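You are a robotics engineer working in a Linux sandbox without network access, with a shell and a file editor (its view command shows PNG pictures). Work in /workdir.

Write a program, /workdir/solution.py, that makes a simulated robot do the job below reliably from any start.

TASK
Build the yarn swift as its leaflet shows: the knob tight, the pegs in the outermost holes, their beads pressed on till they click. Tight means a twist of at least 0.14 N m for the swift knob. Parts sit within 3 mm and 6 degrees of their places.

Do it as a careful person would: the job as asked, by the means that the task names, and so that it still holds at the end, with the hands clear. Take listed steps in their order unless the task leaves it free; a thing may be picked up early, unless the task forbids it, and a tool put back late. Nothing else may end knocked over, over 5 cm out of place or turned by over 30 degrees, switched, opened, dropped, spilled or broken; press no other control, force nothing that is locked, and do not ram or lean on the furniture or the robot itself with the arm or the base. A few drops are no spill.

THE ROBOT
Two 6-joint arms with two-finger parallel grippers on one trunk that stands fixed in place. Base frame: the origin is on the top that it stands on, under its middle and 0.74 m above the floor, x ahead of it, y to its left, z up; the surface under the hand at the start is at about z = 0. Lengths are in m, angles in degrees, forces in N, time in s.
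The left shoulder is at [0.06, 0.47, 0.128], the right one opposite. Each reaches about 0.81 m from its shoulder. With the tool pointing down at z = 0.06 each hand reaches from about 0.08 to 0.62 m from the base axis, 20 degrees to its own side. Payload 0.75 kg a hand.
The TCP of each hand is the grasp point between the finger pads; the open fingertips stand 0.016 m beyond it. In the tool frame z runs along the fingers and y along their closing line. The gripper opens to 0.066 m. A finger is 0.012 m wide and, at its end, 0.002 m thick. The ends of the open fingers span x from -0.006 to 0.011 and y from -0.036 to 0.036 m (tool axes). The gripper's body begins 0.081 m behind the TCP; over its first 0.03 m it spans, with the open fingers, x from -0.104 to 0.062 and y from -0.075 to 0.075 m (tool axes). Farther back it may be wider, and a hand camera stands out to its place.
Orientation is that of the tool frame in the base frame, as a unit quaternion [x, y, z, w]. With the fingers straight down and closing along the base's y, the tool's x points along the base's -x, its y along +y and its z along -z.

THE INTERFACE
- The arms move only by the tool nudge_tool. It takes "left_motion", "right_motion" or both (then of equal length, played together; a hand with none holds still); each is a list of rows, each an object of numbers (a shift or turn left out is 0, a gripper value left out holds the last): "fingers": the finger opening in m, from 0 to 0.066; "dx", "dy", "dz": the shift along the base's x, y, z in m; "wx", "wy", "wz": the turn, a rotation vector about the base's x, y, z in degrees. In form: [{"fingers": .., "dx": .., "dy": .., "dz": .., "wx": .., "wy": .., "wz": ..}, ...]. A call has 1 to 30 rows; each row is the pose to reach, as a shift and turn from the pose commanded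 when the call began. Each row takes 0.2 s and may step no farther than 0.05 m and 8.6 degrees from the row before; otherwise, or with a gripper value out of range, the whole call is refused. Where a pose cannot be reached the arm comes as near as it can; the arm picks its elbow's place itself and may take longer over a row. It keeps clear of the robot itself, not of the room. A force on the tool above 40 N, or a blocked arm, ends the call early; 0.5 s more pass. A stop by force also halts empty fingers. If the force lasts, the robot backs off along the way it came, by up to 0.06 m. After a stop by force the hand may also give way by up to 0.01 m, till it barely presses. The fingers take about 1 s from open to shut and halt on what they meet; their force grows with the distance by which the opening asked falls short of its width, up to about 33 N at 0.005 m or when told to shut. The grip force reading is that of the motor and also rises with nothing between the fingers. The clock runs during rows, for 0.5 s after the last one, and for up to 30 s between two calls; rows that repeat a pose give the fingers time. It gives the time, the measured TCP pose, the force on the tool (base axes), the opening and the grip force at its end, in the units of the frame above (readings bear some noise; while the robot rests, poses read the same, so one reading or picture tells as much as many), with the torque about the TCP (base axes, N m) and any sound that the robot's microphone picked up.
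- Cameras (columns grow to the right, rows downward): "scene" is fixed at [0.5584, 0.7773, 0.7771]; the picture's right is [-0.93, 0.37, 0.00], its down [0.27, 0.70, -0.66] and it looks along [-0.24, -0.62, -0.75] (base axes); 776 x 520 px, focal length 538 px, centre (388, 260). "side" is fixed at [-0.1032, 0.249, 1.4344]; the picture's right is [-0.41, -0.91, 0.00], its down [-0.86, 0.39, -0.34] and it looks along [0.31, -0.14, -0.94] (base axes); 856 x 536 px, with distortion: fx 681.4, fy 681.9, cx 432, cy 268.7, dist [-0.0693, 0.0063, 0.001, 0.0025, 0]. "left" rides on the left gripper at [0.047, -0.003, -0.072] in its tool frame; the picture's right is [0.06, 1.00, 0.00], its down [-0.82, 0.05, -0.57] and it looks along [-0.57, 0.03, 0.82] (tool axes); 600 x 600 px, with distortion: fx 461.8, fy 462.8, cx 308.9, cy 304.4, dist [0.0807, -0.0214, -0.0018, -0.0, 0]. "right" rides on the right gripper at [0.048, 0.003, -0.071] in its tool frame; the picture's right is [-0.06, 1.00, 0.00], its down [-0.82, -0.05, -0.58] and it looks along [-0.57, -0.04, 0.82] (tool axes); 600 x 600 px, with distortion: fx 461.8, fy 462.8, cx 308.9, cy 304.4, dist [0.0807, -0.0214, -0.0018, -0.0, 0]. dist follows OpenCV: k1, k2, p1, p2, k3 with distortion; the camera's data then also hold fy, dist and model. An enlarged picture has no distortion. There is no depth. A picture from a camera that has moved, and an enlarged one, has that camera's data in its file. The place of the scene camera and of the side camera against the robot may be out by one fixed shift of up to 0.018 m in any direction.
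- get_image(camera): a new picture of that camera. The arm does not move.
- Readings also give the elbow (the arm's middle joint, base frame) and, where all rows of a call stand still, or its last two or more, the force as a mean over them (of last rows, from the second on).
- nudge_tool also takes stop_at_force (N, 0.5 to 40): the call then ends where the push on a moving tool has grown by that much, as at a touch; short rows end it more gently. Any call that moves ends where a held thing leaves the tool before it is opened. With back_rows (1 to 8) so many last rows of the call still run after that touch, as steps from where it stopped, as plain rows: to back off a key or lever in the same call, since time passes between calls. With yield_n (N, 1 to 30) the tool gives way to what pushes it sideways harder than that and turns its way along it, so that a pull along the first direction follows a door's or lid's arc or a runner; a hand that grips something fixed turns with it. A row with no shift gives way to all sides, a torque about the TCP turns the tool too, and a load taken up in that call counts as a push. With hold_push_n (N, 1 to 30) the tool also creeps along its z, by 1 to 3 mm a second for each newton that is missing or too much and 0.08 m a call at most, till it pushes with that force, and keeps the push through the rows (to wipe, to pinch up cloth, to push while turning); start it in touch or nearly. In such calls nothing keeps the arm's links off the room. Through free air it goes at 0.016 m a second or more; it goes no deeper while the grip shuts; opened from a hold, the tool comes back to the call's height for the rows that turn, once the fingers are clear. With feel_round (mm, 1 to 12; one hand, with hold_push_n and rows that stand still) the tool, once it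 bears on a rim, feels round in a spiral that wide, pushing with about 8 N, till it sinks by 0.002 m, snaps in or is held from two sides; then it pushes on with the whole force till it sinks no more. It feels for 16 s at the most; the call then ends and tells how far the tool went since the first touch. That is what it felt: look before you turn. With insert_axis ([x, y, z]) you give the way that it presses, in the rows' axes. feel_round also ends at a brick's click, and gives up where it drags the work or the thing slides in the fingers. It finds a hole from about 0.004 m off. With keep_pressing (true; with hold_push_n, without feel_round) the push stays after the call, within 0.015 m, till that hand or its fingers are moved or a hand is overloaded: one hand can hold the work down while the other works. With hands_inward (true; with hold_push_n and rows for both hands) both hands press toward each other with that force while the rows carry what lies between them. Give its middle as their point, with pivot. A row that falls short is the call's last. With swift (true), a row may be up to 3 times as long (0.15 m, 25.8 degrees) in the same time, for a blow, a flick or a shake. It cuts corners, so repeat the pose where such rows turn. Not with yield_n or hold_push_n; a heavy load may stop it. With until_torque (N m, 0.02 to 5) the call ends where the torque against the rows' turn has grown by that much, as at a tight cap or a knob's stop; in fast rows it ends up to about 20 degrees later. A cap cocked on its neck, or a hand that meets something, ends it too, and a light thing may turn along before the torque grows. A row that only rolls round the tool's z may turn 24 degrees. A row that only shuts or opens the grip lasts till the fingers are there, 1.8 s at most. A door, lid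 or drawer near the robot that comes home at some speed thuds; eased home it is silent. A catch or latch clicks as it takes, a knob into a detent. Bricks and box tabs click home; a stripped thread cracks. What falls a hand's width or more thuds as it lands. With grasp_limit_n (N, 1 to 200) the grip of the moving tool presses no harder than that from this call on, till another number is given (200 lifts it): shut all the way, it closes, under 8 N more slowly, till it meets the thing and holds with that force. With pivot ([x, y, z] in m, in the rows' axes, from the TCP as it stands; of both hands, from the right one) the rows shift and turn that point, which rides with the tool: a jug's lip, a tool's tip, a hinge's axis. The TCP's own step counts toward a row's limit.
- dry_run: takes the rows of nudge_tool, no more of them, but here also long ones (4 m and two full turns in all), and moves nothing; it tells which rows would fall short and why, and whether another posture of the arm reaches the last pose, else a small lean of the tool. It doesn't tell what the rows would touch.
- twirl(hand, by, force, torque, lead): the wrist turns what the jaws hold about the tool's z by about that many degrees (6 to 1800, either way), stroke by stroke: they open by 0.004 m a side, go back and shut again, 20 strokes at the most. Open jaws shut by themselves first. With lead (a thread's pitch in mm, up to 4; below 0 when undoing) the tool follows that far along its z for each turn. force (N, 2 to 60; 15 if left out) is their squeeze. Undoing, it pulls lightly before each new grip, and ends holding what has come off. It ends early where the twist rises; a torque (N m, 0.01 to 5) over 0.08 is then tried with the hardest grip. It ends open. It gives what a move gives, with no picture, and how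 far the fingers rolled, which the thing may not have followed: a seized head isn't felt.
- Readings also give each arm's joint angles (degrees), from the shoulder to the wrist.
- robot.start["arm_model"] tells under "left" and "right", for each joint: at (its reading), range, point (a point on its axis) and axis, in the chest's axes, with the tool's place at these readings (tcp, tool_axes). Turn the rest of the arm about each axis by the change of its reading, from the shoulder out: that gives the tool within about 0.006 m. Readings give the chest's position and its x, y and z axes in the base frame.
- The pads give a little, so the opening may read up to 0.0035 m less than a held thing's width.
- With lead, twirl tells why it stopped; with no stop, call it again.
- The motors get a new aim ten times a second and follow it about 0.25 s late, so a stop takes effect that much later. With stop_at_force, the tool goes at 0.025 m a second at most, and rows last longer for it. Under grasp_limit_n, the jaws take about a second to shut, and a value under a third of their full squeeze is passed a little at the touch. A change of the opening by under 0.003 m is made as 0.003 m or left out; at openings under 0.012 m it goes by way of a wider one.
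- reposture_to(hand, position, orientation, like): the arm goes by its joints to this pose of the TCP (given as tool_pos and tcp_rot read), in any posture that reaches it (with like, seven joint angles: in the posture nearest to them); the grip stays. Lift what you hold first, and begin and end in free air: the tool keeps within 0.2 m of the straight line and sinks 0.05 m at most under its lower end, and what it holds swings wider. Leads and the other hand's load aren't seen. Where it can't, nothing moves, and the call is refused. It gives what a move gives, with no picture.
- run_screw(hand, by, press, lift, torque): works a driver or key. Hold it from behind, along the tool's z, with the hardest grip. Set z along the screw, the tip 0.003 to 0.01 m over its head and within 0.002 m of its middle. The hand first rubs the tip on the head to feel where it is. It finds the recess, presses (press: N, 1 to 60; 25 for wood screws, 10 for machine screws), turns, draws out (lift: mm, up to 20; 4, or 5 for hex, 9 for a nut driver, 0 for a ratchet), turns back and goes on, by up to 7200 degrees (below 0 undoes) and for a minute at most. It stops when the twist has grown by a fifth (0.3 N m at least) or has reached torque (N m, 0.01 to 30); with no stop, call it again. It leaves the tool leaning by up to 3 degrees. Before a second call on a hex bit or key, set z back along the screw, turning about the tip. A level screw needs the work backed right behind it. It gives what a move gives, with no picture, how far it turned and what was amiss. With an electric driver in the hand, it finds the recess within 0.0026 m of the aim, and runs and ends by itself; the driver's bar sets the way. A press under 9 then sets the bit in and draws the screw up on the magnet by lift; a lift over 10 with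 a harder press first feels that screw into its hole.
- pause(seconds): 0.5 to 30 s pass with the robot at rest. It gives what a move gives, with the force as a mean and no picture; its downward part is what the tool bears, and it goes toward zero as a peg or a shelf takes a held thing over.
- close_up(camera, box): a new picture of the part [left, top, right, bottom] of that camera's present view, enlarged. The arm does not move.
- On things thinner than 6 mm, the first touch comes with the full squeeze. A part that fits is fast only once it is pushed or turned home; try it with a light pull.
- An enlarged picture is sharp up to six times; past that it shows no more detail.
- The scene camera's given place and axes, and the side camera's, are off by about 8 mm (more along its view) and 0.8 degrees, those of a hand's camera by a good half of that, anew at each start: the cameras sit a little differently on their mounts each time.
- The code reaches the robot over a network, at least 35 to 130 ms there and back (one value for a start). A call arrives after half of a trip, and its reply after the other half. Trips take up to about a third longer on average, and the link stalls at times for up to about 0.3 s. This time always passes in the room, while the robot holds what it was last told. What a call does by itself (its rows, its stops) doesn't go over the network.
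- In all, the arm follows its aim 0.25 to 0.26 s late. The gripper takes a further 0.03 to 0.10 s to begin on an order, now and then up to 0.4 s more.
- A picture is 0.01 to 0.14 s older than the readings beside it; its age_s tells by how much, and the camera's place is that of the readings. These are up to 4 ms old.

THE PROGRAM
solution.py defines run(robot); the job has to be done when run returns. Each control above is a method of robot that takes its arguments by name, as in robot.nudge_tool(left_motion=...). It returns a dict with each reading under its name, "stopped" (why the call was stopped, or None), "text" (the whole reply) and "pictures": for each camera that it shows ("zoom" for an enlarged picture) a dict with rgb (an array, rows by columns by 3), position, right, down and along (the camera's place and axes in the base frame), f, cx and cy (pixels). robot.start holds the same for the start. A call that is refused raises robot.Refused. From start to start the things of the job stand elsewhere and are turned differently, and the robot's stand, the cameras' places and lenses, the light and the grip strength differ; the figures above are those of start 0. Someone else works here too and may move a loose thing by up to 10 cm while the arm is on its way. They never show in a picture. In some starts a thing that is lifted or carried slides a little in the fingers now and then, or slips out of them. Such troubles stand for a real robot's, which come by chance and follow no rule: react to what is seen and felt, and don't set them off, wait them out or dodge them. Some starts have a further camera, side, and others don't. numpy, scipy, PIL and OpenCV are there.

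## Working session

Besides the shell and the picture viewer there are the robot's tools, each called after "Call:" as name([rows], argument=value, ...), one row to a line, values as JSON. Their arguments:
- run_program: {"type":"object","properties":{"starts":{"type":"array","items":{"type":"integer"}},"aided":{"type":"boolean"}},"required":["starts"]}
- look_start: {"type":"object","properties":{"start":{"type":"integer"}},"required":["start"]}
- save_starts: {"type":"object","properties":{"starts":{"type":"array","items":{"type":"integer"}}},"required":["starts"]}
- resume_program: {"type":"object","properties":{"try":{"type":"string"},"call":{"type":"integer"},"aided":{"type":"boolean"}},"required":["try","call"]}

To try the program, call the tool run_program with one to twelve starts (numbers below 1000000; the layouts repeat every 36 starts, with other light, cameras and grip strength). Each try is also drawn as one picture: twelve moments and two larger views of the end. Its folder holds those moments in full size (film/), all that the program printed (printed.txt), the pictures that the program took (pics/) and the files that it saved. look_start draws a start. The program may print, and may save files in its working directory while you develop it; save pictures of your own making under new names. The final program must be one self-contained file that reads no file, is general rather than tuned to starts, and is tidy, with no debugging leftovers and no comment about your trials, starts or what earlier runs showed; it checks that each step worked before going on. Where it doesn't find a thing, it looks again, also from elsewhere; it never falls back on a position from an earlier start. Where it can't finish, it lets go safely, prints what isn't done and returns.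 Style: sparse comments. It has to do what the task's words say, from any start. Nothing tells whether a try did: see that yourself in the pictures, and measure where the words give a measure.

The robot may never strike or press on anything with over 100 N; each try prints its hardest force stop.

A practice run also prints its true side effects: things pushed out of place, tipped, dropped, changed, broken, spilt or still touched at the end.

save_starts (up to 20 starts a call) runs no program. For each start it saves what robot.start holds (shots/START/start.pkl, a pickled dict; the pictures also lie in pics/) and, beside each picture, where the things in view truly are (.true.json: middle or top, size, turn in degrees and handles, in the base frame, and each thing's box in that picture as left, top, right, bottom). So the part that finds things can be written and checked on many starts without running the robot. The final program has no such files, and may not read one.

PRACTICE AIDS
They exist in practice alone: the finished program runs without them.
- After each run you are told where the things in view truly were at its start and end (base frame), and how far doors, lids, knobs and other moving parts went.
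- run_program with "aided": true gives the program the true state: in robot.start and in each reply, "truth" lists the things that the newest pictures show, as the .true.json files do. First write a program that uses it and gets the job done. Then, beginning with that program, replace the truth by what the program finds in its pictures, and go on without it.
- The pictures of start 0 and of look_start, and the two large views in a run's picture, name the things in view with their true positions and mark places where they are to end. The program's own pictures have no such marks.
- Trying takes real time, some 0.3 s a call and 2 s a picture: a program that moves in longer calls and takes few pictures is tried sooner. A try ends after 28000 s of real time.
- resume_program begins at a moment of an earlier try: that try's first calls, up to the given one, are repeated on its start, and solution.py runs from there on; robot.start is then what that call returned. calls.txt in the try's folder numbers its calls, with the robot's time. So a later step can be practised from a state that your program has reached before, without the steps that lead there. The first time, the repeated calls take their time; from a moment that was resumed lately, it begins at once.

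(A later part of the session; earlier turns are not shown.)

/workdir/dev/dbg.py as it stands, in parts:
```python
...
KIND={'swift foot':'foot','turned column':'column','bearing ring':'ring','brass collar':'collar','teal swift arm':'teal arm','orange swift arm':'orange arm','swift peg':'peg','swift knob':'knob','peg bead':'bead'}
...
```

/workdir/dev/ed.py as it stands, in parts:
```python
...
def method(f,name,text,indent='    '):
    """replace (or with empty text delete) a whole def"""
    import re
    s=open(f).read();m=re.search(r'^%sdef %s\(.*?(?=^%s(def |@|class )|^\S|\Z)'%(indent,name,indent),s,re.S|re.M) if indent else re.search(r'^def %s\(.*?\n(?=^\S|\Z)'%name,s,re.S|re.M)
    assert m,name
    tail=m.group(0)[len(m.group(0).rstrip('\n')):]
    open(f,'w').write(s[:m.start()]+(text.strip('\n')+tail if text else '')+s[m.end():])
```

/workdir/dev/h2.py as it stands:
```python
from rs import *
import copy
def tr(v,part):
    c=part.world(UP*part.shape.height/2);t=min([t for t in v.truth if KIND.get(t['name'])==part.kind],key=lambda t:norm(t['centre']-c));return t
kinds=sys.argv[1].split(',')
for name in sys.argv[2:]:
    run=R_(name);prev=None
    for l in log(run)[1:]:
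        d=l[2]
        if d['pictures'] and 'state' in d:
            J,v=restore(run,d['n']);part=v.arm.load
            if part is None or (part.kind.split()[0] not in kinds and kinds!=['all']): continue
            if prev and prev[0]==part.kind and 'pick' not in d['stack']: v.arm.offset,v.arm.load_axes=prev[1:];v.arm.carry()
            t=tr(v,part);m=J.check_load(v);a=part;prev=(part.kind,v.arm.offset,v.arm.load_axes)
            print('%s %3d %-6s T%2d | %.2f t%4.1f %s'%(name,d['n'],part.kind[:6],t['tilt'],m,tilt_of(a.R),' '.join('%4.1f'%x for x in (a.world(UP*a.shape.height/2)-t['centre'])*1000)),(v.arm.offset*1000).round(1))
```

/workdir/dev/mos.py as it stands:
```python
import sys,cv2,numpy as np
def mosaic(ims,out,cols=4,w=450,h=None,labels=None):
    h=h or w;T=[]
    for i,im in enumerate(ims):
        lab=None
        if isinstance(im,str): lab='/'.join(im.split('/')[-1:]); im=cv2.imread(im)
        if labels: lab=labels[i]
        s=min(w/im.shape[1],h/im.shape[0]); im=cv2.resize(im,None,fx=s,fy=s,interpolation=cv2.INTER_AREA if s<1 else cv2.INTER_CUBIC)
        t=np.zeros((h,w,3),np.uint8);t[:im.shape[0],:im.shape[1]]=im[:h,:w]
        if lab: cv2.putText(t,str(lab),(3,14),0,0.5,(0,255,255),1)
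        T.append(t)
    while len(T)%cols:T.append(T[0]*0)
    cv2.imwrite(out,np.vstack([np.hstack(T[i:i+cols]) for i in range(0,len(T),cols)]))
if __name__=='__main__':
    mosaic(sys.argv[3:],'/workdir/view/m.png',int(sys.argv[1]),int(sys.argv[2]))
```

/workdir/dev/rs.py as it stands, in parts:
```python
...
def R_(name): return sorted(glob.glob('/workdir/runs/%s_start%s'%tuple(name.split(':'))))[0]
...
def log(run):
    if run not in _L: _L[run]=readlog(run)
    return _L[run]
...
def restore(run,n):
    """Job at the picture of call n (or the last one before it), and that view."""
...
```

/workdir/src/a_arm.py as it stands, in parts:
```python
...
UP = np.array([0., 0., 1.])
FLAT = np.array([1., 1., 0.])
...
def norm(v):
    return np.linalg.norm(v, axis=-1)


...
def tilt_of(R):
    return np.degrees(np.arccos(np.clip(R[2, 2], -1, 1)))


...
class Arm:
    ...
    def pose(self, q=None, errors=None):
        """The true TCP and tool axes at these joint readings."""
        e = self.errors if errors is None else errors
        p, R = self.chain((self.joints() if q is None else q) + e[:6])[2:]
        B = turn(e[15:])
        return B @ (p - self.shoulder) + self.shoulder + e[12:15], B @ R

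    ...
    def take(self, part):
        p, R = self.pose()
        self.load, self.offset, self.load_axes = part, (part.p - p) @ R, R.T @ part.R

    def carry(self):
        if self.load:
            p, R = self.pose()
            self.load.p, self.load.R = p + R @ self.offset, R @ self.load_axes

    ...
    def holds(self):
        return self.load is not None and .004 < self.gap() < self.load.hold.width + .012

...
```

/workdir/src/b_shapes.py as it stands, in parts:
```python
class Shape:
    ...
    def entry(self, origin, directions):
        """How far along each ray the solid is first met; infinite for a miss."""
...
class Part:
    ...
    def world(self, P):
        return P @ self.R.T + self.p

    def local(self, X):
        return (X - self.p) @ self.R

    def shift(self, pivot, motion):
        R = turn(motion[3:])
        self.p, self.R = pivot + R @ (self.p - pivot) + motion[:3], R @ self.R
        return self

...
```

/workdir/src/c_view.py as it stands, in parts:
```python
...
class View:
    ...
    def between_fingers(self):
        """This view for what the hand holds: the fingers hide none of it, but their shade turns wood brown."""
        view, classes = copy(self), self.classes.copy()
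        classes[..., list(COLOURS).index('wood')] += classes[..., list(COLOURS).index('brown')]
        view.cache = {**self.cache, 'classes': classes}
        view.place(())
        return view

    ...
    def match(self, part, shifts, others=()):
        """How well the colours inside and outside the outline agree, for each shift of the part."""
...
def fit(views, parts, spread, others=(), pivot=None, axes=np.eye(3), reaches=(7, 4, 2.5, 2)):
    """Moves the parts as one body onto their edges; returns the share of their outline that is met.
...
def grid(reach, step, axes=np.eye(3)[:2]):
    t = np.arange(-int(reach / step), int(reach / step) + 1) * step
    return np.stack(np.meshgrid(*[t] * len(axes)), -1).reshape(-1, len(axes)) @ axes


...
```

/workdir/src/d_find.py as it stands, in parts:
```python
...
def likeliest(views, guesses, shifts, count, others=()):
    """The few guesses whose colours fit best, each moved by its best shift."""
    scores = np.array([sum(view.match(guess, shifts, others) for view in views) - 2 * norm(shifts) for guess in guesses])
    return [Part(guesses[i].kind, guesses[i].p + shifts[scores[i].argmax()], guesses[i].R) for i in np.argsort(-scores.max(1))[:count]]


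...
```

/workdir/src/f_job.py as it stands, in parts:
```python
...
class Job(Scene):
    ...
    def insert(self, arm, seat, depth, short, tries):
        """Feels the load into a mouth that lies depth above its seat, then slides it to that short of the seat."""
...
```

```bash
cd /workdir; sed -i '/^import copy$/d' dev/h2.py; cat dev/off.py; cat runs/034_start3/trace.txt | sed -n '/^3[3-9][0-9] /,$p' | cut -c1-190 | head -80
```

```text
import sys,glob,pickle,time,os
sys.path.insert(0,'/workdir/dev')
for f in sorted(glob.glob('/workdir/src/*.py')): exec(compile(open(f).read(),f,'exec'))
from mos import mosaic
np.set_printoptions(precision=4,suppress=True,linewidth=200)
KIND={'swift foot':'foot','turned column':'column','bearing ring':'ring','brass collar':'collar','teal swift arm':'teal arm','orange swift arm':'orange arm','swift peg':'peg','swift knob':'knob','peg bead':'bead'}
def true_parts(T): return [Part(KIND[t['name']],[*t['centre'][:2],t['foot_top_z'][0]],rot_z(t['yaw'])) for t in T if t['name'] in KIND]
def readlog(run):
    LOG=pickle.load(open(run+'/log.pkl','rb'));fs=sorted((f for f in glob.glob(run+'/pics/*.png') if not f.split('/')[-1].startswith('000_')),key=lambda f:int(f.split('/')[-1].split('_')[0]))
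    L=[l for l in LOG[1:] if l[2]['pictures']];fs=fs[len(fs)-len(L):]
    for l,f in zip(L,fs): l[2]['file']=f
    return LOG
def picture(d):
    pic=dict(list(d['pictures'].values())[0]);pic['rgb']=cv2.imread(d['file'])[:,:,::-1].copy();return pic
def views(run):
    LOG=readlog(run)
    class Rb: start=LOG[0][2]
    link=Link(Rb);arms={n:Arm(link,n) for n in('left','right')};V=[];T={}
    for name,kw,d,tag in LOG[1:]:
        if 'left_tool_pos' in d: link.readings=d
        if d['pictures']:
            v=View(arms[kw['camera']],picture(d));v.tag=tag;v.n=d['n'];v.truth=d.get('truth');V.append(v)
            for t in d.get('truth',[]): T.setdefault((t['name'],tuple(t['centre'])),t)
    return list(arms.values()),V,list(T.values())
def draw(v,parts,mask=True):
    im=v.rgb[:,:,::-1].copy()
    if mask: cv2.drawContours(im,cv2.findContours(np.uint8(v.free),cv2.RETR_LIST,cv2.CHAIN_APPROX_NONE)[0],-1,(255,0,255),1)
    for o in parts:
        for q in v.project(v.outline(o,parts,5)[0]): cv2.circle(im,(int(q[0]*16),int(q[1]*16)),10,(0,0,255),-1,cv2.LINE_AA,4)
    return im
330 534s aim peg [257.1,-158.4,119.0] r g12.5 F[3.3,5.1,1.6] miss=[0.5,0.8,5.5] X=[258.2,-159.5,93.1]
332 537s in peg [257.1,-158.4,119.0] r g12.5 F[-1.2,-3.5,1.6] miss=[0.2,0.1,-4.8] x=[-7.6,-6.5]
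333 538s lower peg [257.1,-158.4,119.0] r g12.5 F[6.5,7.5,4.5] miss=[0.9,0.4,-0.4]
334 538s load peg [259.0,-159.2,81.9] err[-3.9,-2.0,0.4] tilt1/1.0 r g12.5 F[6.5,7.5,4.5] off[3.5,0.7,44.2] met=0.73
334 538s track foot [259.6,-8.6,0.0] err[-3.4,-1.6,0.0] tilt0/0.0 yaw179.7 tilt1.6 (-1,0) met=0.96
334 538s down peg [259.0,-159.2,81.9] miss=[-0.0,-0.0,1.5]
338 542s track foot [259.2,-8.8,0.0] err[-3.8,-1.8,0.0] tilt0/0.0 yaw179.5 tilt1.4 (-1,0) met=0.80
338 542s seated peg [258.7,-159.1,82.1] err[-4.1,-1.5,0.5] tilt2/1.8 met=0.82 d=[0.3,0.1,0.3]
345 555s confirm peg [404.3,-227.6,9.0] err[-3.7,-2.6,-0.5] tilt0/0.0 score=0.62
347 558s over peg [404.3,-227.6,9.0] r g35.5 F[-4.1,-2.2,1.7] cost0.6 pitch0 miss=[0.1,0.1,-0.3]
349 559s load peg [403.3,-227.3,9.5] err[-3.8,-2.3,0.0] tilt0/0.2 r g12.5 F[-6.3,-3.9,0.3] off[1.7,0.7,41.7] met=0.67
353 568s track foot [259.1,-8.1,0.0] err[-3.9,-1.1,0.0] tilt0/0.0 yaw179.8 tilt0.7 (-1,0) met=0.78
355 571s track foot [259.4,-8.4,0.0] err[-3.6,-1.4,0.0] tilt0/0.0 yaw179.3 tilt0.8 (-1,0) met=0.79
364 584s lifted l g27.4 F[-1.0,2.2,-1.1] short=[0.0,0.0,0.8] tipped=0.17
365 584s track foot [259.1,-9.3,0.0] err[-3.9,-2.3,0.0] tilt0/0.0 yaw89.8 tilt2.4 (-90,2) met=0.73
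367 588s load peg [250.1,-141.4,94.3] err[-17.8,-2.5,-25.8] tilt3/26.3 r g12.5 F[1.2,0.7,3.5] off[-3.6,17.6,65.3] met=0.42
367 588s track foot [259.0,-8.6,0.0] err[-4.0,-1.6,0.0] tilt0/0.0 yaw89.9 tilt2.6 (-90,2) met=0.55
372 596s aim peg [250.1,-141.4,94.3] r g12.5 F[-5.4,-9.7,2.4] miss=[-0.8,-2.1,7.1] X=[259.4,-159.9,90.0]
375 601s out peg [250.1,-141.4,94.3] r g12.5 F[-9.7,-18.8,8.5] miss=[-0.5,-2.1,2.9] x=[-7.3,-5.8]
377 603s load peg [252.0,-130.7,120.0] err[-26.8,2.6,-21.2] tilt23/23.6 r g12.5 F[0.0,-2.0,-6.5] off[-14.1,44.4,50.4] met=0.50
377 603s track foot [259.0,-8.6,0.0] err[-5.0,-1.6,0.0] tilt0/0.0 yaw88.7 tilt2.8 (-91,1) met=1.00
382 612s aim peg [252.0,-130.7,120.0] r g12.5 F[-10.9,-25.0,24.6] miss=[-2.3,1.3,35.3] X=[256.3,-158.8,90.0]
383 ['run', 'push', 'rub', 'insert']  stopped in row 5 (right hand): the force on the tool passed its limit at 40 N (the readings are from
383 613s FAILED the right arm was stopped: stopped in row 5 (right hand): the force on the tool passed its limit at 40 N (the readings are from after the stop) (hand 
390 622s FAILED no clear way for the right arm
399 635s track foot [261.3,-7.6,0.0] err[-3.7,-1.6,0.0] tilt0/0.0 yaw89.5 tilt0.3 (-90,0) met=0.97
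402 638s track foot [261.1,-7.1,0.0] err[-3.9,-1.1,0.0] tilt0/0.0 yaw89.5 tilt0.2 (-90,0) met=0.93
404 640s track foot [261.4,-7.6,0.0] err[-3.6,-1.6,0.0] tilt0/0.0 yaw89.5 tilt0.7 (-90,0) met=0.88
413 650s lifted l g27.4 F[0.7,-1.5,-0.4] short=[0.0,0.0,0.8] tipped=0.07
414 650s track foot [261.3,-8.0,0.0] err[-3.7,-2.0,0.0] tilt0/0.0 yaw89.9 tilt2.4 (-90,2) met=0.75
416 654s load peg [237.8,-194.0,125.9] err[-22.4,-0.3,-18.4] tilt45/27.0 r g12.5 F[-9.1,-9.0,-2.9] off[-16.1,3.8,66.3] met=0.27
416 654s FAILED the peg is not seen in the fingers
426 669s track foot [260.9,-7.6,0.0] err[-4.1,-1.6,0.0] tilt0/0.0 yaw89.9 tilt0.3 (-90,0) met=0.90
429 672s track foot [261.0,-7.3,0.0] err[-4.0,-1.3,0.0] tilt0/0.0 yaw89.9 tilt0.3 (-90,0) met=0.86
431 674s track foot [261.3,-7.5,0.0] err[-3.7,-1.5,0.0] tilt0/0.0 yaw89.9 tilt1.0 (-90,0) met=0.83
440 684s lifted l g27.4 F[0.5,-2.3,0.6] short=[0.0,0.0,0.9] tipped=0.04
441 684s track foot [261.0,-7.8,0.0] err[-4.0,-1.8,0.0] tilt0/0.0 yaw90.2 tilt1.8 (-90,2) met=0.71
443 688s load peg [253.6,-157.7,108.7] err[-18.3,5.1,-34.1] tilt27/5.8 r g12.5 F[-6.4,-7.3,-3.2] off[-15.2,2.5,79.5] met=0.57
443 688s track foot [261.6,-6.8,0.0] err[-3.4,-0.8,0.0] tilt0/0.0 yaw90.2 tilt1.6 (-90,2) met=0.92
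445 693s aim peg [253.6,-157.7,108.7] r g12.5 F[-0.1,-0.6,-0.7] miss=[-0.0,-0.2,5.6] X=[261.4,-157.7,92.8]
446 694s in peg [253.6,-157.7,108.7] r g12.5 F[0.1,0.5,3.2] miss=[1.4,0.5,-3.6] x=[-8.8,3.1]
447 696s lower peg [253.6,-157.7,108.7] r g12.5 F[7.5,9.4,2.2] miss=[0.5,0.7,-4.4]
448 696s load peg [262.4,-156.7,78.4] err[-15.0,3.1,-34.1] tilt22/1.6 r g12.5 F[7.5,9.4,2.2] off[-15.2,2.6,78.4] met=0.57
448 696s track foot [262.2,-6.7,0.0] err[-2.8,-0.7,0.0] tilt0/0.0 yaw90.1 tilt1.5 (-90,2) met=0.89
448 696s down peg [262.4,-156.7,78.4] miss=[0.8,-0.6,-3.8]
450 ['grip', 'release', 'leave', 'set_peg'] thud 
452 700s track foot [261.0,-7.2,0.0] err[-4.0,-1.2,0.0] tilt0/0.0 yaw90.1 tilt1.5 (-90,2) met=0.54
452 700s seated peg [260.2,-160.3,82.0] err[-12.0,-7.1,118.5] tilt91/1.4 met=0.20 d=[-0.8,-2.9,-0.2]
452 700s FAILED the peg is not in its place
463 717s track foot [260.9,-7.9,0.0] err[-4.1,-1.9,0.0] tilt0/0.0 yaw90.2 tilt0.9 (-90,0) met=0.81
465 720s confirm peg [260.1,-156.6,82.2] err[-12.9,-3.8,118.6] tilt91/1.5 score=-0.10
492 756s FAILED the peg was not found
501 768s track foot [260.8,-7.7,0.0] err[-4.2,-1.7,0.0] tilt0/0.0 yaw90.2 tilt0.9 (-90,0) met=0.81
503 772s confirm peg [261.0,-157.8,82.2] err[-12.0,-5.0,118.6] tilt91/1.5 score=-0.17
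530 808s FAILED the peg was not found
Traceback (most recent call last):
  File "solution.py", line 1913, in run
    try: _run(SPY)
         ~~~~^^^^^
  File "solution.py", line 1844, in run
    Job(robot).build()
    ~~~~~~~~~~~~~~~~^^
  File "solution.py", line 1838, in build
    self.attempt(step)
    ~~~~~~~~~~~~^^^^^^
  File "solution.py", line 1830, in attempt
    raise reason
  File "solution.py", line 1826, in attempt
    return step(*arguments)
  File "solution.py", line 1735, in set_peg
    arm, peg = self.fetch('peg')
               ~~~~~~~~~~^^^^^^^
  File "solution.py", line 1729, in fetch
    arm = self.pick(part, lambda: plan(part))
  File "solution.py", line 1248, in pick
    self.search(part)
    ~~~~~~~~~~~^^^^^^
  File "solution.py", line 1237, in search
    raise Failed(f'the {part.kind} was not found')
<run_path>.Failed: the peg was not found
```

View /workdir/start0/pics/000_scene.png

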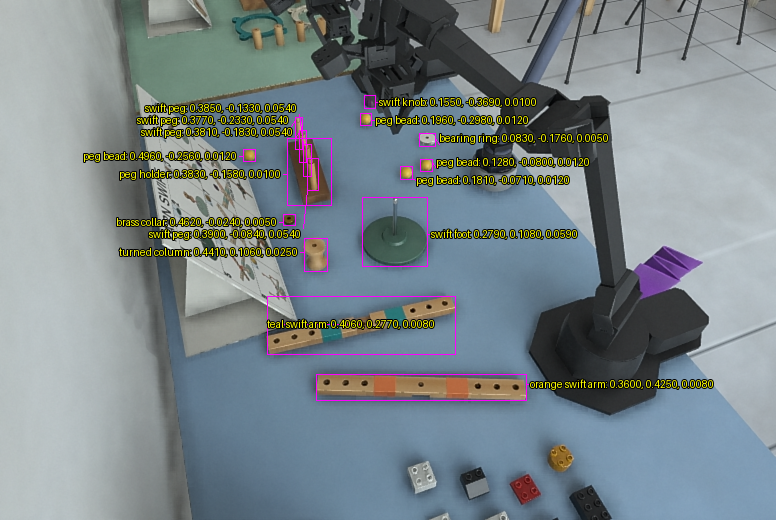

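```bash
cd /workdir/dev; OMP_NUM_THREADS=1 python3 rs.py s600 034:3 349 367 377
```

```text
(no output)
```

View /workdir/view/m.png

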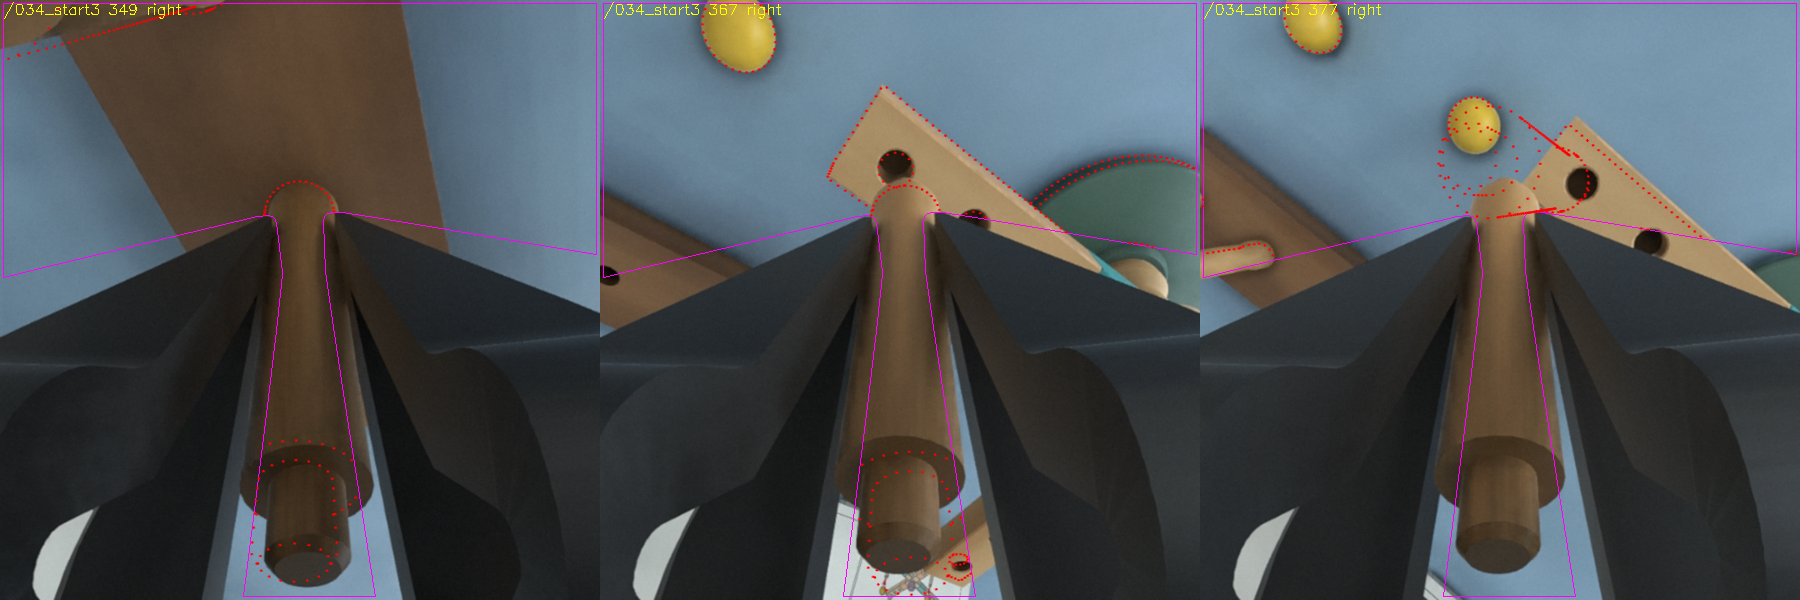

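```bash
cd /workdir/dev; cat > h3.py <<'E'
from rs import *
J,v=restore(R_(sys.argv[1]),int(sys.argv[2]));part=v.arm.load
view,(p,R)=v.between_fingers(),v.arm.pose();pads=p+R[:,2]*part.hold.bite
def show(tag,g,m): print(tag,'%.2f'%m,'off',((g.p-p)@R*1000).round(1),'ax',np.degrees((R.T@g.R[:,2])[:2]).round(1),'col %.2f'%view.match(g,np.zeros((1,3)))[0])
def refine(guess,lean,reaches):
    guess=copy(guess)
    fit([view],[guess],[.003,.001+lean/3000,.003,lean,lean,0],(),pads,R,reaches)
    return fit([view],[guess],[.002,.001,.002,1,2,0],(),pads,R,(4,3,2,2)),guess
show('nom',part,0)
slid,=likeliest([view],[part],grid(.008,.001,R.T[::2]),1);show('slid',slid,0)
t=time.time()
for nm,g in ('nom',part),('slid',slid):
  for lean,re in (0,()),(0,(12,8,5)),(3,(14,9,6,4)),(3,(25,18,12,8,5)),(6,(30,20,14,9,6,4)):
    m,h=refine(g,lean,re);show('%s %s %s'%(nm,lean,re),h,m)
print(time.time()-t)
E
OMP_NUM_THREADS=1 python3 h3.py 034:3 367; OMP_NUM_THREADS=1 python3 h3.py 032:1 277;  OMP_NUM_THREADS=1 python3 h3.py 032:23 290
```

```text
nom 0.00 off [ 1.7  0.7 41.7] ax [-0.1  0.9] col 0.67
slid 0.00 off [ 0.7  0.7 37.7] ax [-0.1  0.9] col 0.71
nom 0 () 0.26 off [ 3.1  0.6 41.7] ax [-0.9  0.9] col 0.69
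nom 0 (12, 8, 5) 0.26 off [ 3.1  0.6 41.6] ax [-0.6  0.9] col 0.70
nom 3 (14, 9, 6, 4) 0.38 off [ 2.9  0.8 40.7] ax [1.4 0.4] col 0.69
nom 3 (25, 18, 12, 8, 5) 0.68 off [ 2.7  0.7 42.9] ax [-0.1  0.1] col 0.66
nom 6 (30, 20, 14, 9, 6, 4) 0.70 off [ 2.7  0.7 42.9] ax [-0.1  0.1] col 0.66
slid 0 () 0.24 off [ 0.3  0.8 37.6] ax [0.7 0.6] col 0.67
slid 0 (12, 8, 5) 0.18 off [ 2.6  1.3 36.3] ax [0.  0.5] col 0.71
slid 3 (14, 9, 6, 4) 0.23 off [ 2.5  2.3 35.8] ax [ 1.3 -0.1] col 0.68
slid 3 (25, 18, 12, 8, 5) 0.50 off [ 4.5  0.8 38. ] ax [-1.6  0. ] col 0.56
slid 6 (30, 20, 14, 9, 6, 4) 0.49 off [ 5.2  0.9 36.3] ax [-2.2 -0.1] col 0.67
0.1957557201385498
nom 0.00 off [ 2.4  0.5 42.2] ax [0.4 0.4] col 0.76
slid 0.00 off [-2.6  0.5 35.2] ax [0.4 0.4] col 0.82
nom 0 () 0.58 off [ 2.4  0.4 42.6] ax [0.2 0.1] col 0.76
nom 0 (12, 8, 5) 0.69 off [ 2.1  0.4 43.4] ax [0.3 0.1] col 0.72
nom 3 (14, 9, 6, 4) 0.69 off [ 2.1  0.4 43.4] ax [0.3 0.1] col 0.72
nom 3 (25, 18, 12, 8, 5) 0.70 off [ 2.1  0.4 43.4] ax [0.3 0.1] col 0.72
nom 6 (30, 20, 14, 9, 6, 4) 0.68 off [ 2.1  0.4 43.4] ax [0.3 0.1] col 0.72
slid 0 () 0.48 off [-3.5  0.6 35.3] ax [1.2 0.1] col 0.75
slid 0 (12, 8, 5) 0.43 off [-2.   0.2 34.6] ax [0.3 0.4] col 0.79
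slid 3 (14, 9, 6, 4) 0.47 off [-0.9  0.7 35. ] ax [-1. -0.] col 0.76
slid 3 (25, 18, 12, 8, 5) 0.41 off [-3.2  0.9 33.5] ax [ 2.2 -0.2] col 0.76
slid 6 (30, 20, 14, 9, 6, 4) 0.33 off [-2.8  1.3 31.2] ax [ 4.9 -0.8] col 0.74
0.1822528839111328
nom 0.00 off [ 2.7 -0.4 43.2] ax [ 0.3 -1. ] col 0.54
slid 0.00 off [ 1.7 -0.4 45.2] ax [ 0.3 -1. ] col 0.56
nom 0 () 0.21 off [ 2.  -1.5 44. ] ax [ 0.5 -0.1] col 0.57
nom 0 (12, 8, 5) 0.21 off [ 0.4 -1.7 44.9] ax [1.1 0.1] col 0.53
nom 3 (14, 9, 6, 4) 0.45 off [-1.6 -0.5 48.5] ax [-1.  -0.9] col 0.55
nom 3 (25, 18, 12, 8, 5) 0.78 off [ 3.1  0.9 43.4] ax [ 0.2 -0.5] col 0.64
nom 6 (30, 20, 14, 9, 6, 4) 0.77 off [ 3.1  0.9 43.4] ax [ 0.2 -0.5] col 0.64
slid 0 () 0.22 off [ 1.2 -1.3 44.7] ax [ 0.9 -0.2] col 0.57
slid 0 (12, 8, 5) 0.50 off [-5.9 -1.9 48.3] ax [2.7 0.3] col 0.47
slid 3 (14, 9, 6, 4) 0.51 off [ 2.1  0.8 50.2] ax [-4.3 -2.1] col 0.48
slid 3 (25, 18, 12, 8, 5) 0.78 off [ 3.1  0.9 43.4] ax [ 0.2 -0.5] col 0.64
slid 6 (30, 20, 14, 9, 6, 4) 0.78 off [ 3.1  0.9 43.4] ax [ 0.2 -0.5] col 0.64
0.18911457061767578
```

```bash
cd /workdir; cat > /tmp/e.py <<'E'
import sys; sys.path.insert(0,'dev'); from ed import *
method(D,'fit_load','''
def fit_load(view, part):
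    """Fits the part that the camera's own hand holds, however it has slid; returns the share of its outline met."""
    view, (p, R), shape = view.between_fingers(), view.arm.pose(), part.shape
    pads, long = p + R[:, 2] * part.hold.bite, part.is_bar or shape.height > .04

    def held(guess):
        middle = guess.world(UP * np.clip(guess.local(pads)[2], 0, shape.height))
        ahead, across, along = (middle - pads) @ R
        return abs(across) < .005 and abs(ahead - .002) < shape.radius + .002 and -.012 < along < .008

    def refine(guess, lean, reaches):
        guess, lean = copy(guess), lean * (part.kind != 'bead')
        fit([view], [guess], [.003, .001 + lean / 3000, .003, lean, lean, part.is_bar], (), pads, R, reaches)
        met = fit([view], [guess], [.002, .001, .002, long, 2 * long, part.is_bar], (), pads, R, (4, 3, 2, 2))
        return met * held(guess) - .08 * (lean > 0 and not long), guess

    slid, = likeliest([view], [part], grid(.008, .001, R.T[::2]), 1)
    fits = [refine(part, 0, ()), refine(slid, 0, (12, 8, 5)), refine(slid, 3, (14, 9, 6, 4))]
    fits += [refine(guess, 3, (25, 18, 12, 8, 5)) for guess in (part, slid) if long]
    if max(met for met, _ in fits) < shape.plain + .1 * long:
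        guesses = [copy(part).shift(pads, np.r_[0, 0, 0, angles]).shift(pads, np.r_[depth * R[:, 2], 0, 0, 0])
                   for angles in grid(30 * (part.kind != 'bead'), 7.5, R.T[:2]) for depth in np.arange(-.01, shape.height, .01)]
        guesses = likeliest([view], [part, *filter(held, guesses)], grid(.007, .003, R.T), 16)
        fits += [(met - .05, guess) for met, guess in (refine(guess, 6, (25, 18, 12, 8, 5)) for guess in guesses)]
    met, best = max(fits, key=lambda entry: entry[0])
    part.p, part.R = best.p, best.R
    return met
''',indent='')
E
python3 /tmp/e.py; cd dev; cat > h2.py <<'E'
from rs import *
def tr(v,part):
    c=part.world(UP*part.shape.height/2);t=min([t for t in v.truth if KIND.get(t['name'])==part.kind],key=lambda t:norm(t['centre']-c));return t
kinds=sys.argv[1].split(',');S={}
for name in [a for a in sys.argv[2:] if ':' in a]:
    run=R_(name);prev=None
    for l in log(run)[1:]:
        d=l[2]
        if d['pictures'] and 'state' in d:
            J,v=restore(run,d['n']);part=v.arm.load
            if part is None or (part.kind.split()[0] not in kinds and kinds!=['all']) or not v.arm.holds(): continue
            if prev and prev[0]==part.kind and 'pick' not in d['stack']: v.arm.offset,v.arm.load_axes=prev[1:];v.arm.carry()
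            t=tr(v,part);t0=time.time();m=fit_load(v,part);v.arm.take(part);a=part;prev=(part.kind,v.arm.offset,v.arm.load_axes)
            ft=[t for t in v.truth if t['name']=='swift foot'];e0=(J.foot.p-ft[0]['centre'])*FLAT if ft else 0
            e=(a.world(UP*a.shape.height/2)-t['centre']-e0)*1000
            S.setdefault(part.kind,[]).append((m,*e,tilt_of(a.R)-t['tilt']))
            if 'v' in sys.argv or m<part.shape.plain+.1 or abs(e).max()>2.5 or abs(tilt_of(a.R)-t['tilt'])>4: print('%s %3d %-6s T%2d | %.2f t%4.1f %s'%(name,d['n'],part.kind[:6],t['tilt'],m,tilt_of(a.R),' '.join('%4.1f'%x for x in e)),(v.arm.offset*1000).round(1),'%.1fs'%(time.time()-t0))
for k,s in S.items(): s=np.array(s);print(k,len(s),'met pct',np.percentile(s[:,0],[0,10,50]).round(2),'med|err|',np.median(abs(s[:,1:]),0).round(1))
E
OMP_NUM_THREADS=1 python3 h2.py all 034:3 032:23 032:1 034:10 034:1 032:10
```

```text
034:3  72 collar T 0 | 0.65 t 0.2 -1.4  1.3 -2.7 [-0.4  0.8 19.1] 0.1s
034:3 189 orange T 0 | 0.78 t 0.2  2.8 -0.1 -0.3 [ 2.1 -0.6 22.6] 0.2s
032:23 357 peg    T 0 | 0.46 t 1.0  0.3 -1.6  1.7 [ 3.6 -0.9 42.1] 1.4s
032:1  54 knob   T 0 | 0.37 t 2.6 -0.4 -1.0  0.7 [ 0.7  0.4 16.9] 0.2s
032:1 126 orange T 0 | 0.82 t 0.1  2.7  0.1  0.1 [ 2.4 -0.5 20.4] 0.3s
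032:1 148 collar T 0 | 0.66 t 0.0  1.2 -1.1 -2.8 [ 0.1  0.  18.9] 0.1s
032:1 160 collar T 1 | 0.54 t 0.5  1.3  0.8 -2.9 [-0.7  0.2 19.1] 0.2s
032:1 304 peg    T 0 | 0.57 t 0.2 -0.2 -1.2 -0.1 [ 3.2  0.3 42.8] 1.3s
032:1 448 bead   T11 | 0.74 t 1.5 -0.5 -0.9  1.1 [ 1.6  0.6 18.6] 0.1s
032:1 454 bead   T10 | 0.67 t 2.3 -1.0 -1.2  0.1 [ 1.4  0.6 18.5] 0.1s
032:1 459 bead   T 9 | 0.70 t 2.5 -1.2 -0.6  1.1 [ 1.6  0.7 18.2] 0.1s
032:1 475 bead   T10 | 0.58 t 0.2 -3.2 -0.1  1.5 [ 3.   0.7 17.7] 0.2s
032:1 478 bead   T11 | 0.61 t 0.1 -2.4 -1.3  1.3 [ 3.   0.3 18.3] 0.1s
032:1 572 bead   T20 | 0.60 t 1.6 -0.9 -2.4  1.5 [ 2.9  0.8 16.6] 0.1s
032:1 578 bead   T20 | 0.62 t 2.3 -1.9 -2.5  1.6 [ 2.9  0.9 16.4] 0.1s
032:1 584 bead   T19 | 0.60 t 2.7 -1.4 -1.3  2.0 [ 3.4  0.5 16.1] 0.1s
032:1 600 bead   T28 | 0.69 t 0.7 -3.1 -0.8  1.4 [ 5.5  0.5 12.7] 0.1s
032:1 603 bead   T28 | 0.70 t 0.3 -3.2 -0.3  0.8 [ 5.3  0.9 13.4] 0.1s
032:1 648 bead   T 8 | 0.52 t 2.3 -0.3 -1.3  0.8 [ 0.7  0.3 16.3] 0.2s
032:1 659 bead   T 8 | 0.55 t 1.0 -2.3 -0.1  0.9 [ 2.1  0.5 16.1] 0.1s
032:1 662 bead   T11 | 0.60 t16.4 -1.5 -0.7  0.7 [ 1.9  0.8 16.7] 0.1s
034:10  86 bead   T 0 | 0.90 t 0.1 -0.9 -1.8  3.8 [ 3.1  1.  18.5] 0.1s
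034:10 199 orange T 0 | 0.89 t 0.3  5.2 -0.7  0.0 [ 1.8 -0.5 21.1] 0.3s
034:10 257 knob   T 2 | 0.52 t 0.4  0.6 -5.1  1.1 [ 2.2 -0.8 18.8] 0.2s
034:10 270 knob   T 1 | 0.49 t 0.6 -0.4 -5.7  0.9 [ 2.2 -0.8 18.7] 0.2s
034:10 283 knob   T 1 | 0.47 t 0.8  0.3 -5.4  1.4 [ 2.  -0.7 18.7] 0.2s
034:10 366 peg    T 0 | 0.76 t 0.1 -0.9 -2.5 -0.4 [ 7.5 -0.3 46.3] 0.2s
034:10 449 peg    T 0 | 0.71 t 0.3  0.1 -2.0  2.6 [ 2.6  0.4 40.3] 0.2s
034:10 494 peg    T 0 | 0.69 t 0.6  1.6 -0.7  2.7 [ 1.1  0.7 39.8] 0.2s
034:10 630 bead   T 0 | 0.85 t 0.0 -0.3 -1.5  3.2 [ 3.6  1.3 17. ] 0.1s
034:10 658 bead   T 9 | 0.85 t 1.3 -1.4 -0.6  0.5 [ 3.5  0.7 16.6] 0.1s
034:10 660 bead   T 7 | 0.81 t 1.5 -1.8  0.1  1.2 [ 3.2  0.7 16. ] 0.1s
034:10 683 bead   T 2 | 0.85 t 3.6 -2.8 -0.7  0.8 [ 2.9  1.  16.4] 0.1s
034:10 730 bead   T 4 | 0.95 t 0.8 -4.7  2.4  2.8 [ 4.3  1.1 16.5] 0.1s
034:10 933 bead   T 1 | 0.89 t 1.1 -3.6  2.8  2.7 [ 2.9  1.4 17.5] 0.1s
034:10 1001 bead   T32 | 0.90 t32.4 -2.5  0.3  1.8 [ 2.8  1.  17.3] 0.1s
034:10 1028 bead   T32 | 0.92 t32.6 -2.6  0.2  1.7 [ 2.6  1.3 17.4] 0.1s
034:10 1084 bead   T 1 | 0.95 t 0.4 -3.7  2.0  2.4 [ 2.2  1.  16.5] 0.1s
034:10 1087 bead   T30 | 0.93 t30.6  0.7 -1.6  3.5 [ 1.8  1.  17.6] 0.1s
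034:10 1103 bead   T 0 | 0.80 t 0.0  0.4 -1.7  2.9 [ 2.9  1.  16.7] 0.2s
034:10 1208 bead   T 1 | 0.93 t 0.6 -4.6  3.0  2.6 [ 2.6  1.2 16.8] 0.1s
034:10 1344 bead   T 1 | 0.94 t 0.9 -3.9  2.0  2.6 [ 2.9  1.3 16.8] 0.1s
034:10 1347 bead   T17 | 0.89 t16.8  0.6 -1.2  2.9 [ 2.   0.9 16.5] 0.1s
034:10 1482 bead   T 0 | 0.90 t 0.5 -4.2  2.1  2.6 [ 3.4  1.  16.7] 0.1s
034:1 173 collar T 1 | 0.65 t 0.3  1.9  2.1 -2.6 [-1.2  0.5 19.2] 0.2s
034:1 303 peg    T 0 | 0.55 t 1.2 -0.5  0.1 -0.6 [-1.1  0.6 43.6] 1.3s
034:1 343 peg    T 0 | 0.59 t 0.1 -1.1 -0.5 -0.3 [ 2.1  0.5 44.5] 1.3s
034:1 686 bead   T11 | 0.85 t 2.9 -1.5 -1.2 -0.0 [5.  1.  7.5] 0.1s
034:1 688 bead   T10 | 0.80 t 1.5 -1.8 -1.7  0.6 [5.1 1.4 7.4] 0.1s
034:1 699 bead   T 7 | 0.76 t 2.9 -2.6 -1.0  0.9 [5.6 1.3 7.3] 0.1s
034:1 702 bead   T 9 | 0.74 t 0.1 -2.2 -0.9  1.0 [5.7 1.3 7.5] 0.1s
032:10  93 bead   T 0 | 0.92 t 0.2 -2.5 -0.5  0.9 [ 1.8  1.3 19. ] 0.1s
032:10 188 teal a T 0 | 0.85 t 0.3  2.6  0.2 -0.4 [ 2.5 -0.4 17.7] 0.2s
032:10 216 orange T 0 | 0.86 t 0.3  4.0 -1.7 -0.0 [ 3.   0.1 20.7] 0.2s
032:10 238 collar T 0 | 0.50 t 0.9  1.3  1.1 -2.8 [-0.3  0.4 21. ] 0.1s
032:10 241 collar T 1 | 0.70 t 6.0  0.2 -1.6  2.2 [ 3.2  0.8 16.9] 0.2s
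032:10 426 peg    T 0 | 0.71 t 0.2 -0.2 -2.6  0.3 [ 2.   0.3 42.3] 0.2s
032:10 857 bead   T11 | 0.81 t 1.2 -0.7 -1.0  0.6 [ 2.8  1.2 15.6] 0.1s
032:10 866 bead   T10 | 0.79 t 1.6 -1.2 -1.3  1.0 [ 2.8  1.2 15.1] 0.1s
032:10 871 bead   T10 | 0.73 t 2.0 -0.7 -0.8  1.0 [ 2.8  0.7 14.9] 0.1s
032:10 888 bead   T12 | 0.66 t 0.2 -1.7  0.4  1.8 [ 3.5  1.5 14.8] 0.1s
032:10 891 bead   T12 | 0.68 t 0.1 -2.7 -0.4  1.2 [ 3.6  1.4 15.3] 0.1s
column 24 met pct [0.73 0.79 0.85] med|err| [0.5 0.6 0.4 0.2]
collar 20 met pct [0.5  0.61 0.7 ] med|err| [0.3 1.1 2.  0.2]
bead 169 met pct [0.52 0.74 0.85] med|err| [1.2 1.  0.9 0.3]
ring 18 met pct [0.7  0.76 0.8 ] med|err| [0.4 0.4 0.2 0.1]
teal arm 18 met pct [0.85 0.87 0.9 ] med|err| [0.6 0.6 0.3 0.3]
orange arm 18 met pct [0.78 0.81 0.86] med|err| [0.6 0.6 0.3 0.3]
knob 29 met pct [0.37 0.38 0.42] med|err| [0.6 0.9 1.1 0.2]
peg 73 met pct [0.46 0.65 0.71] med|err| [0.5 0.7 0.3 0.2]
```

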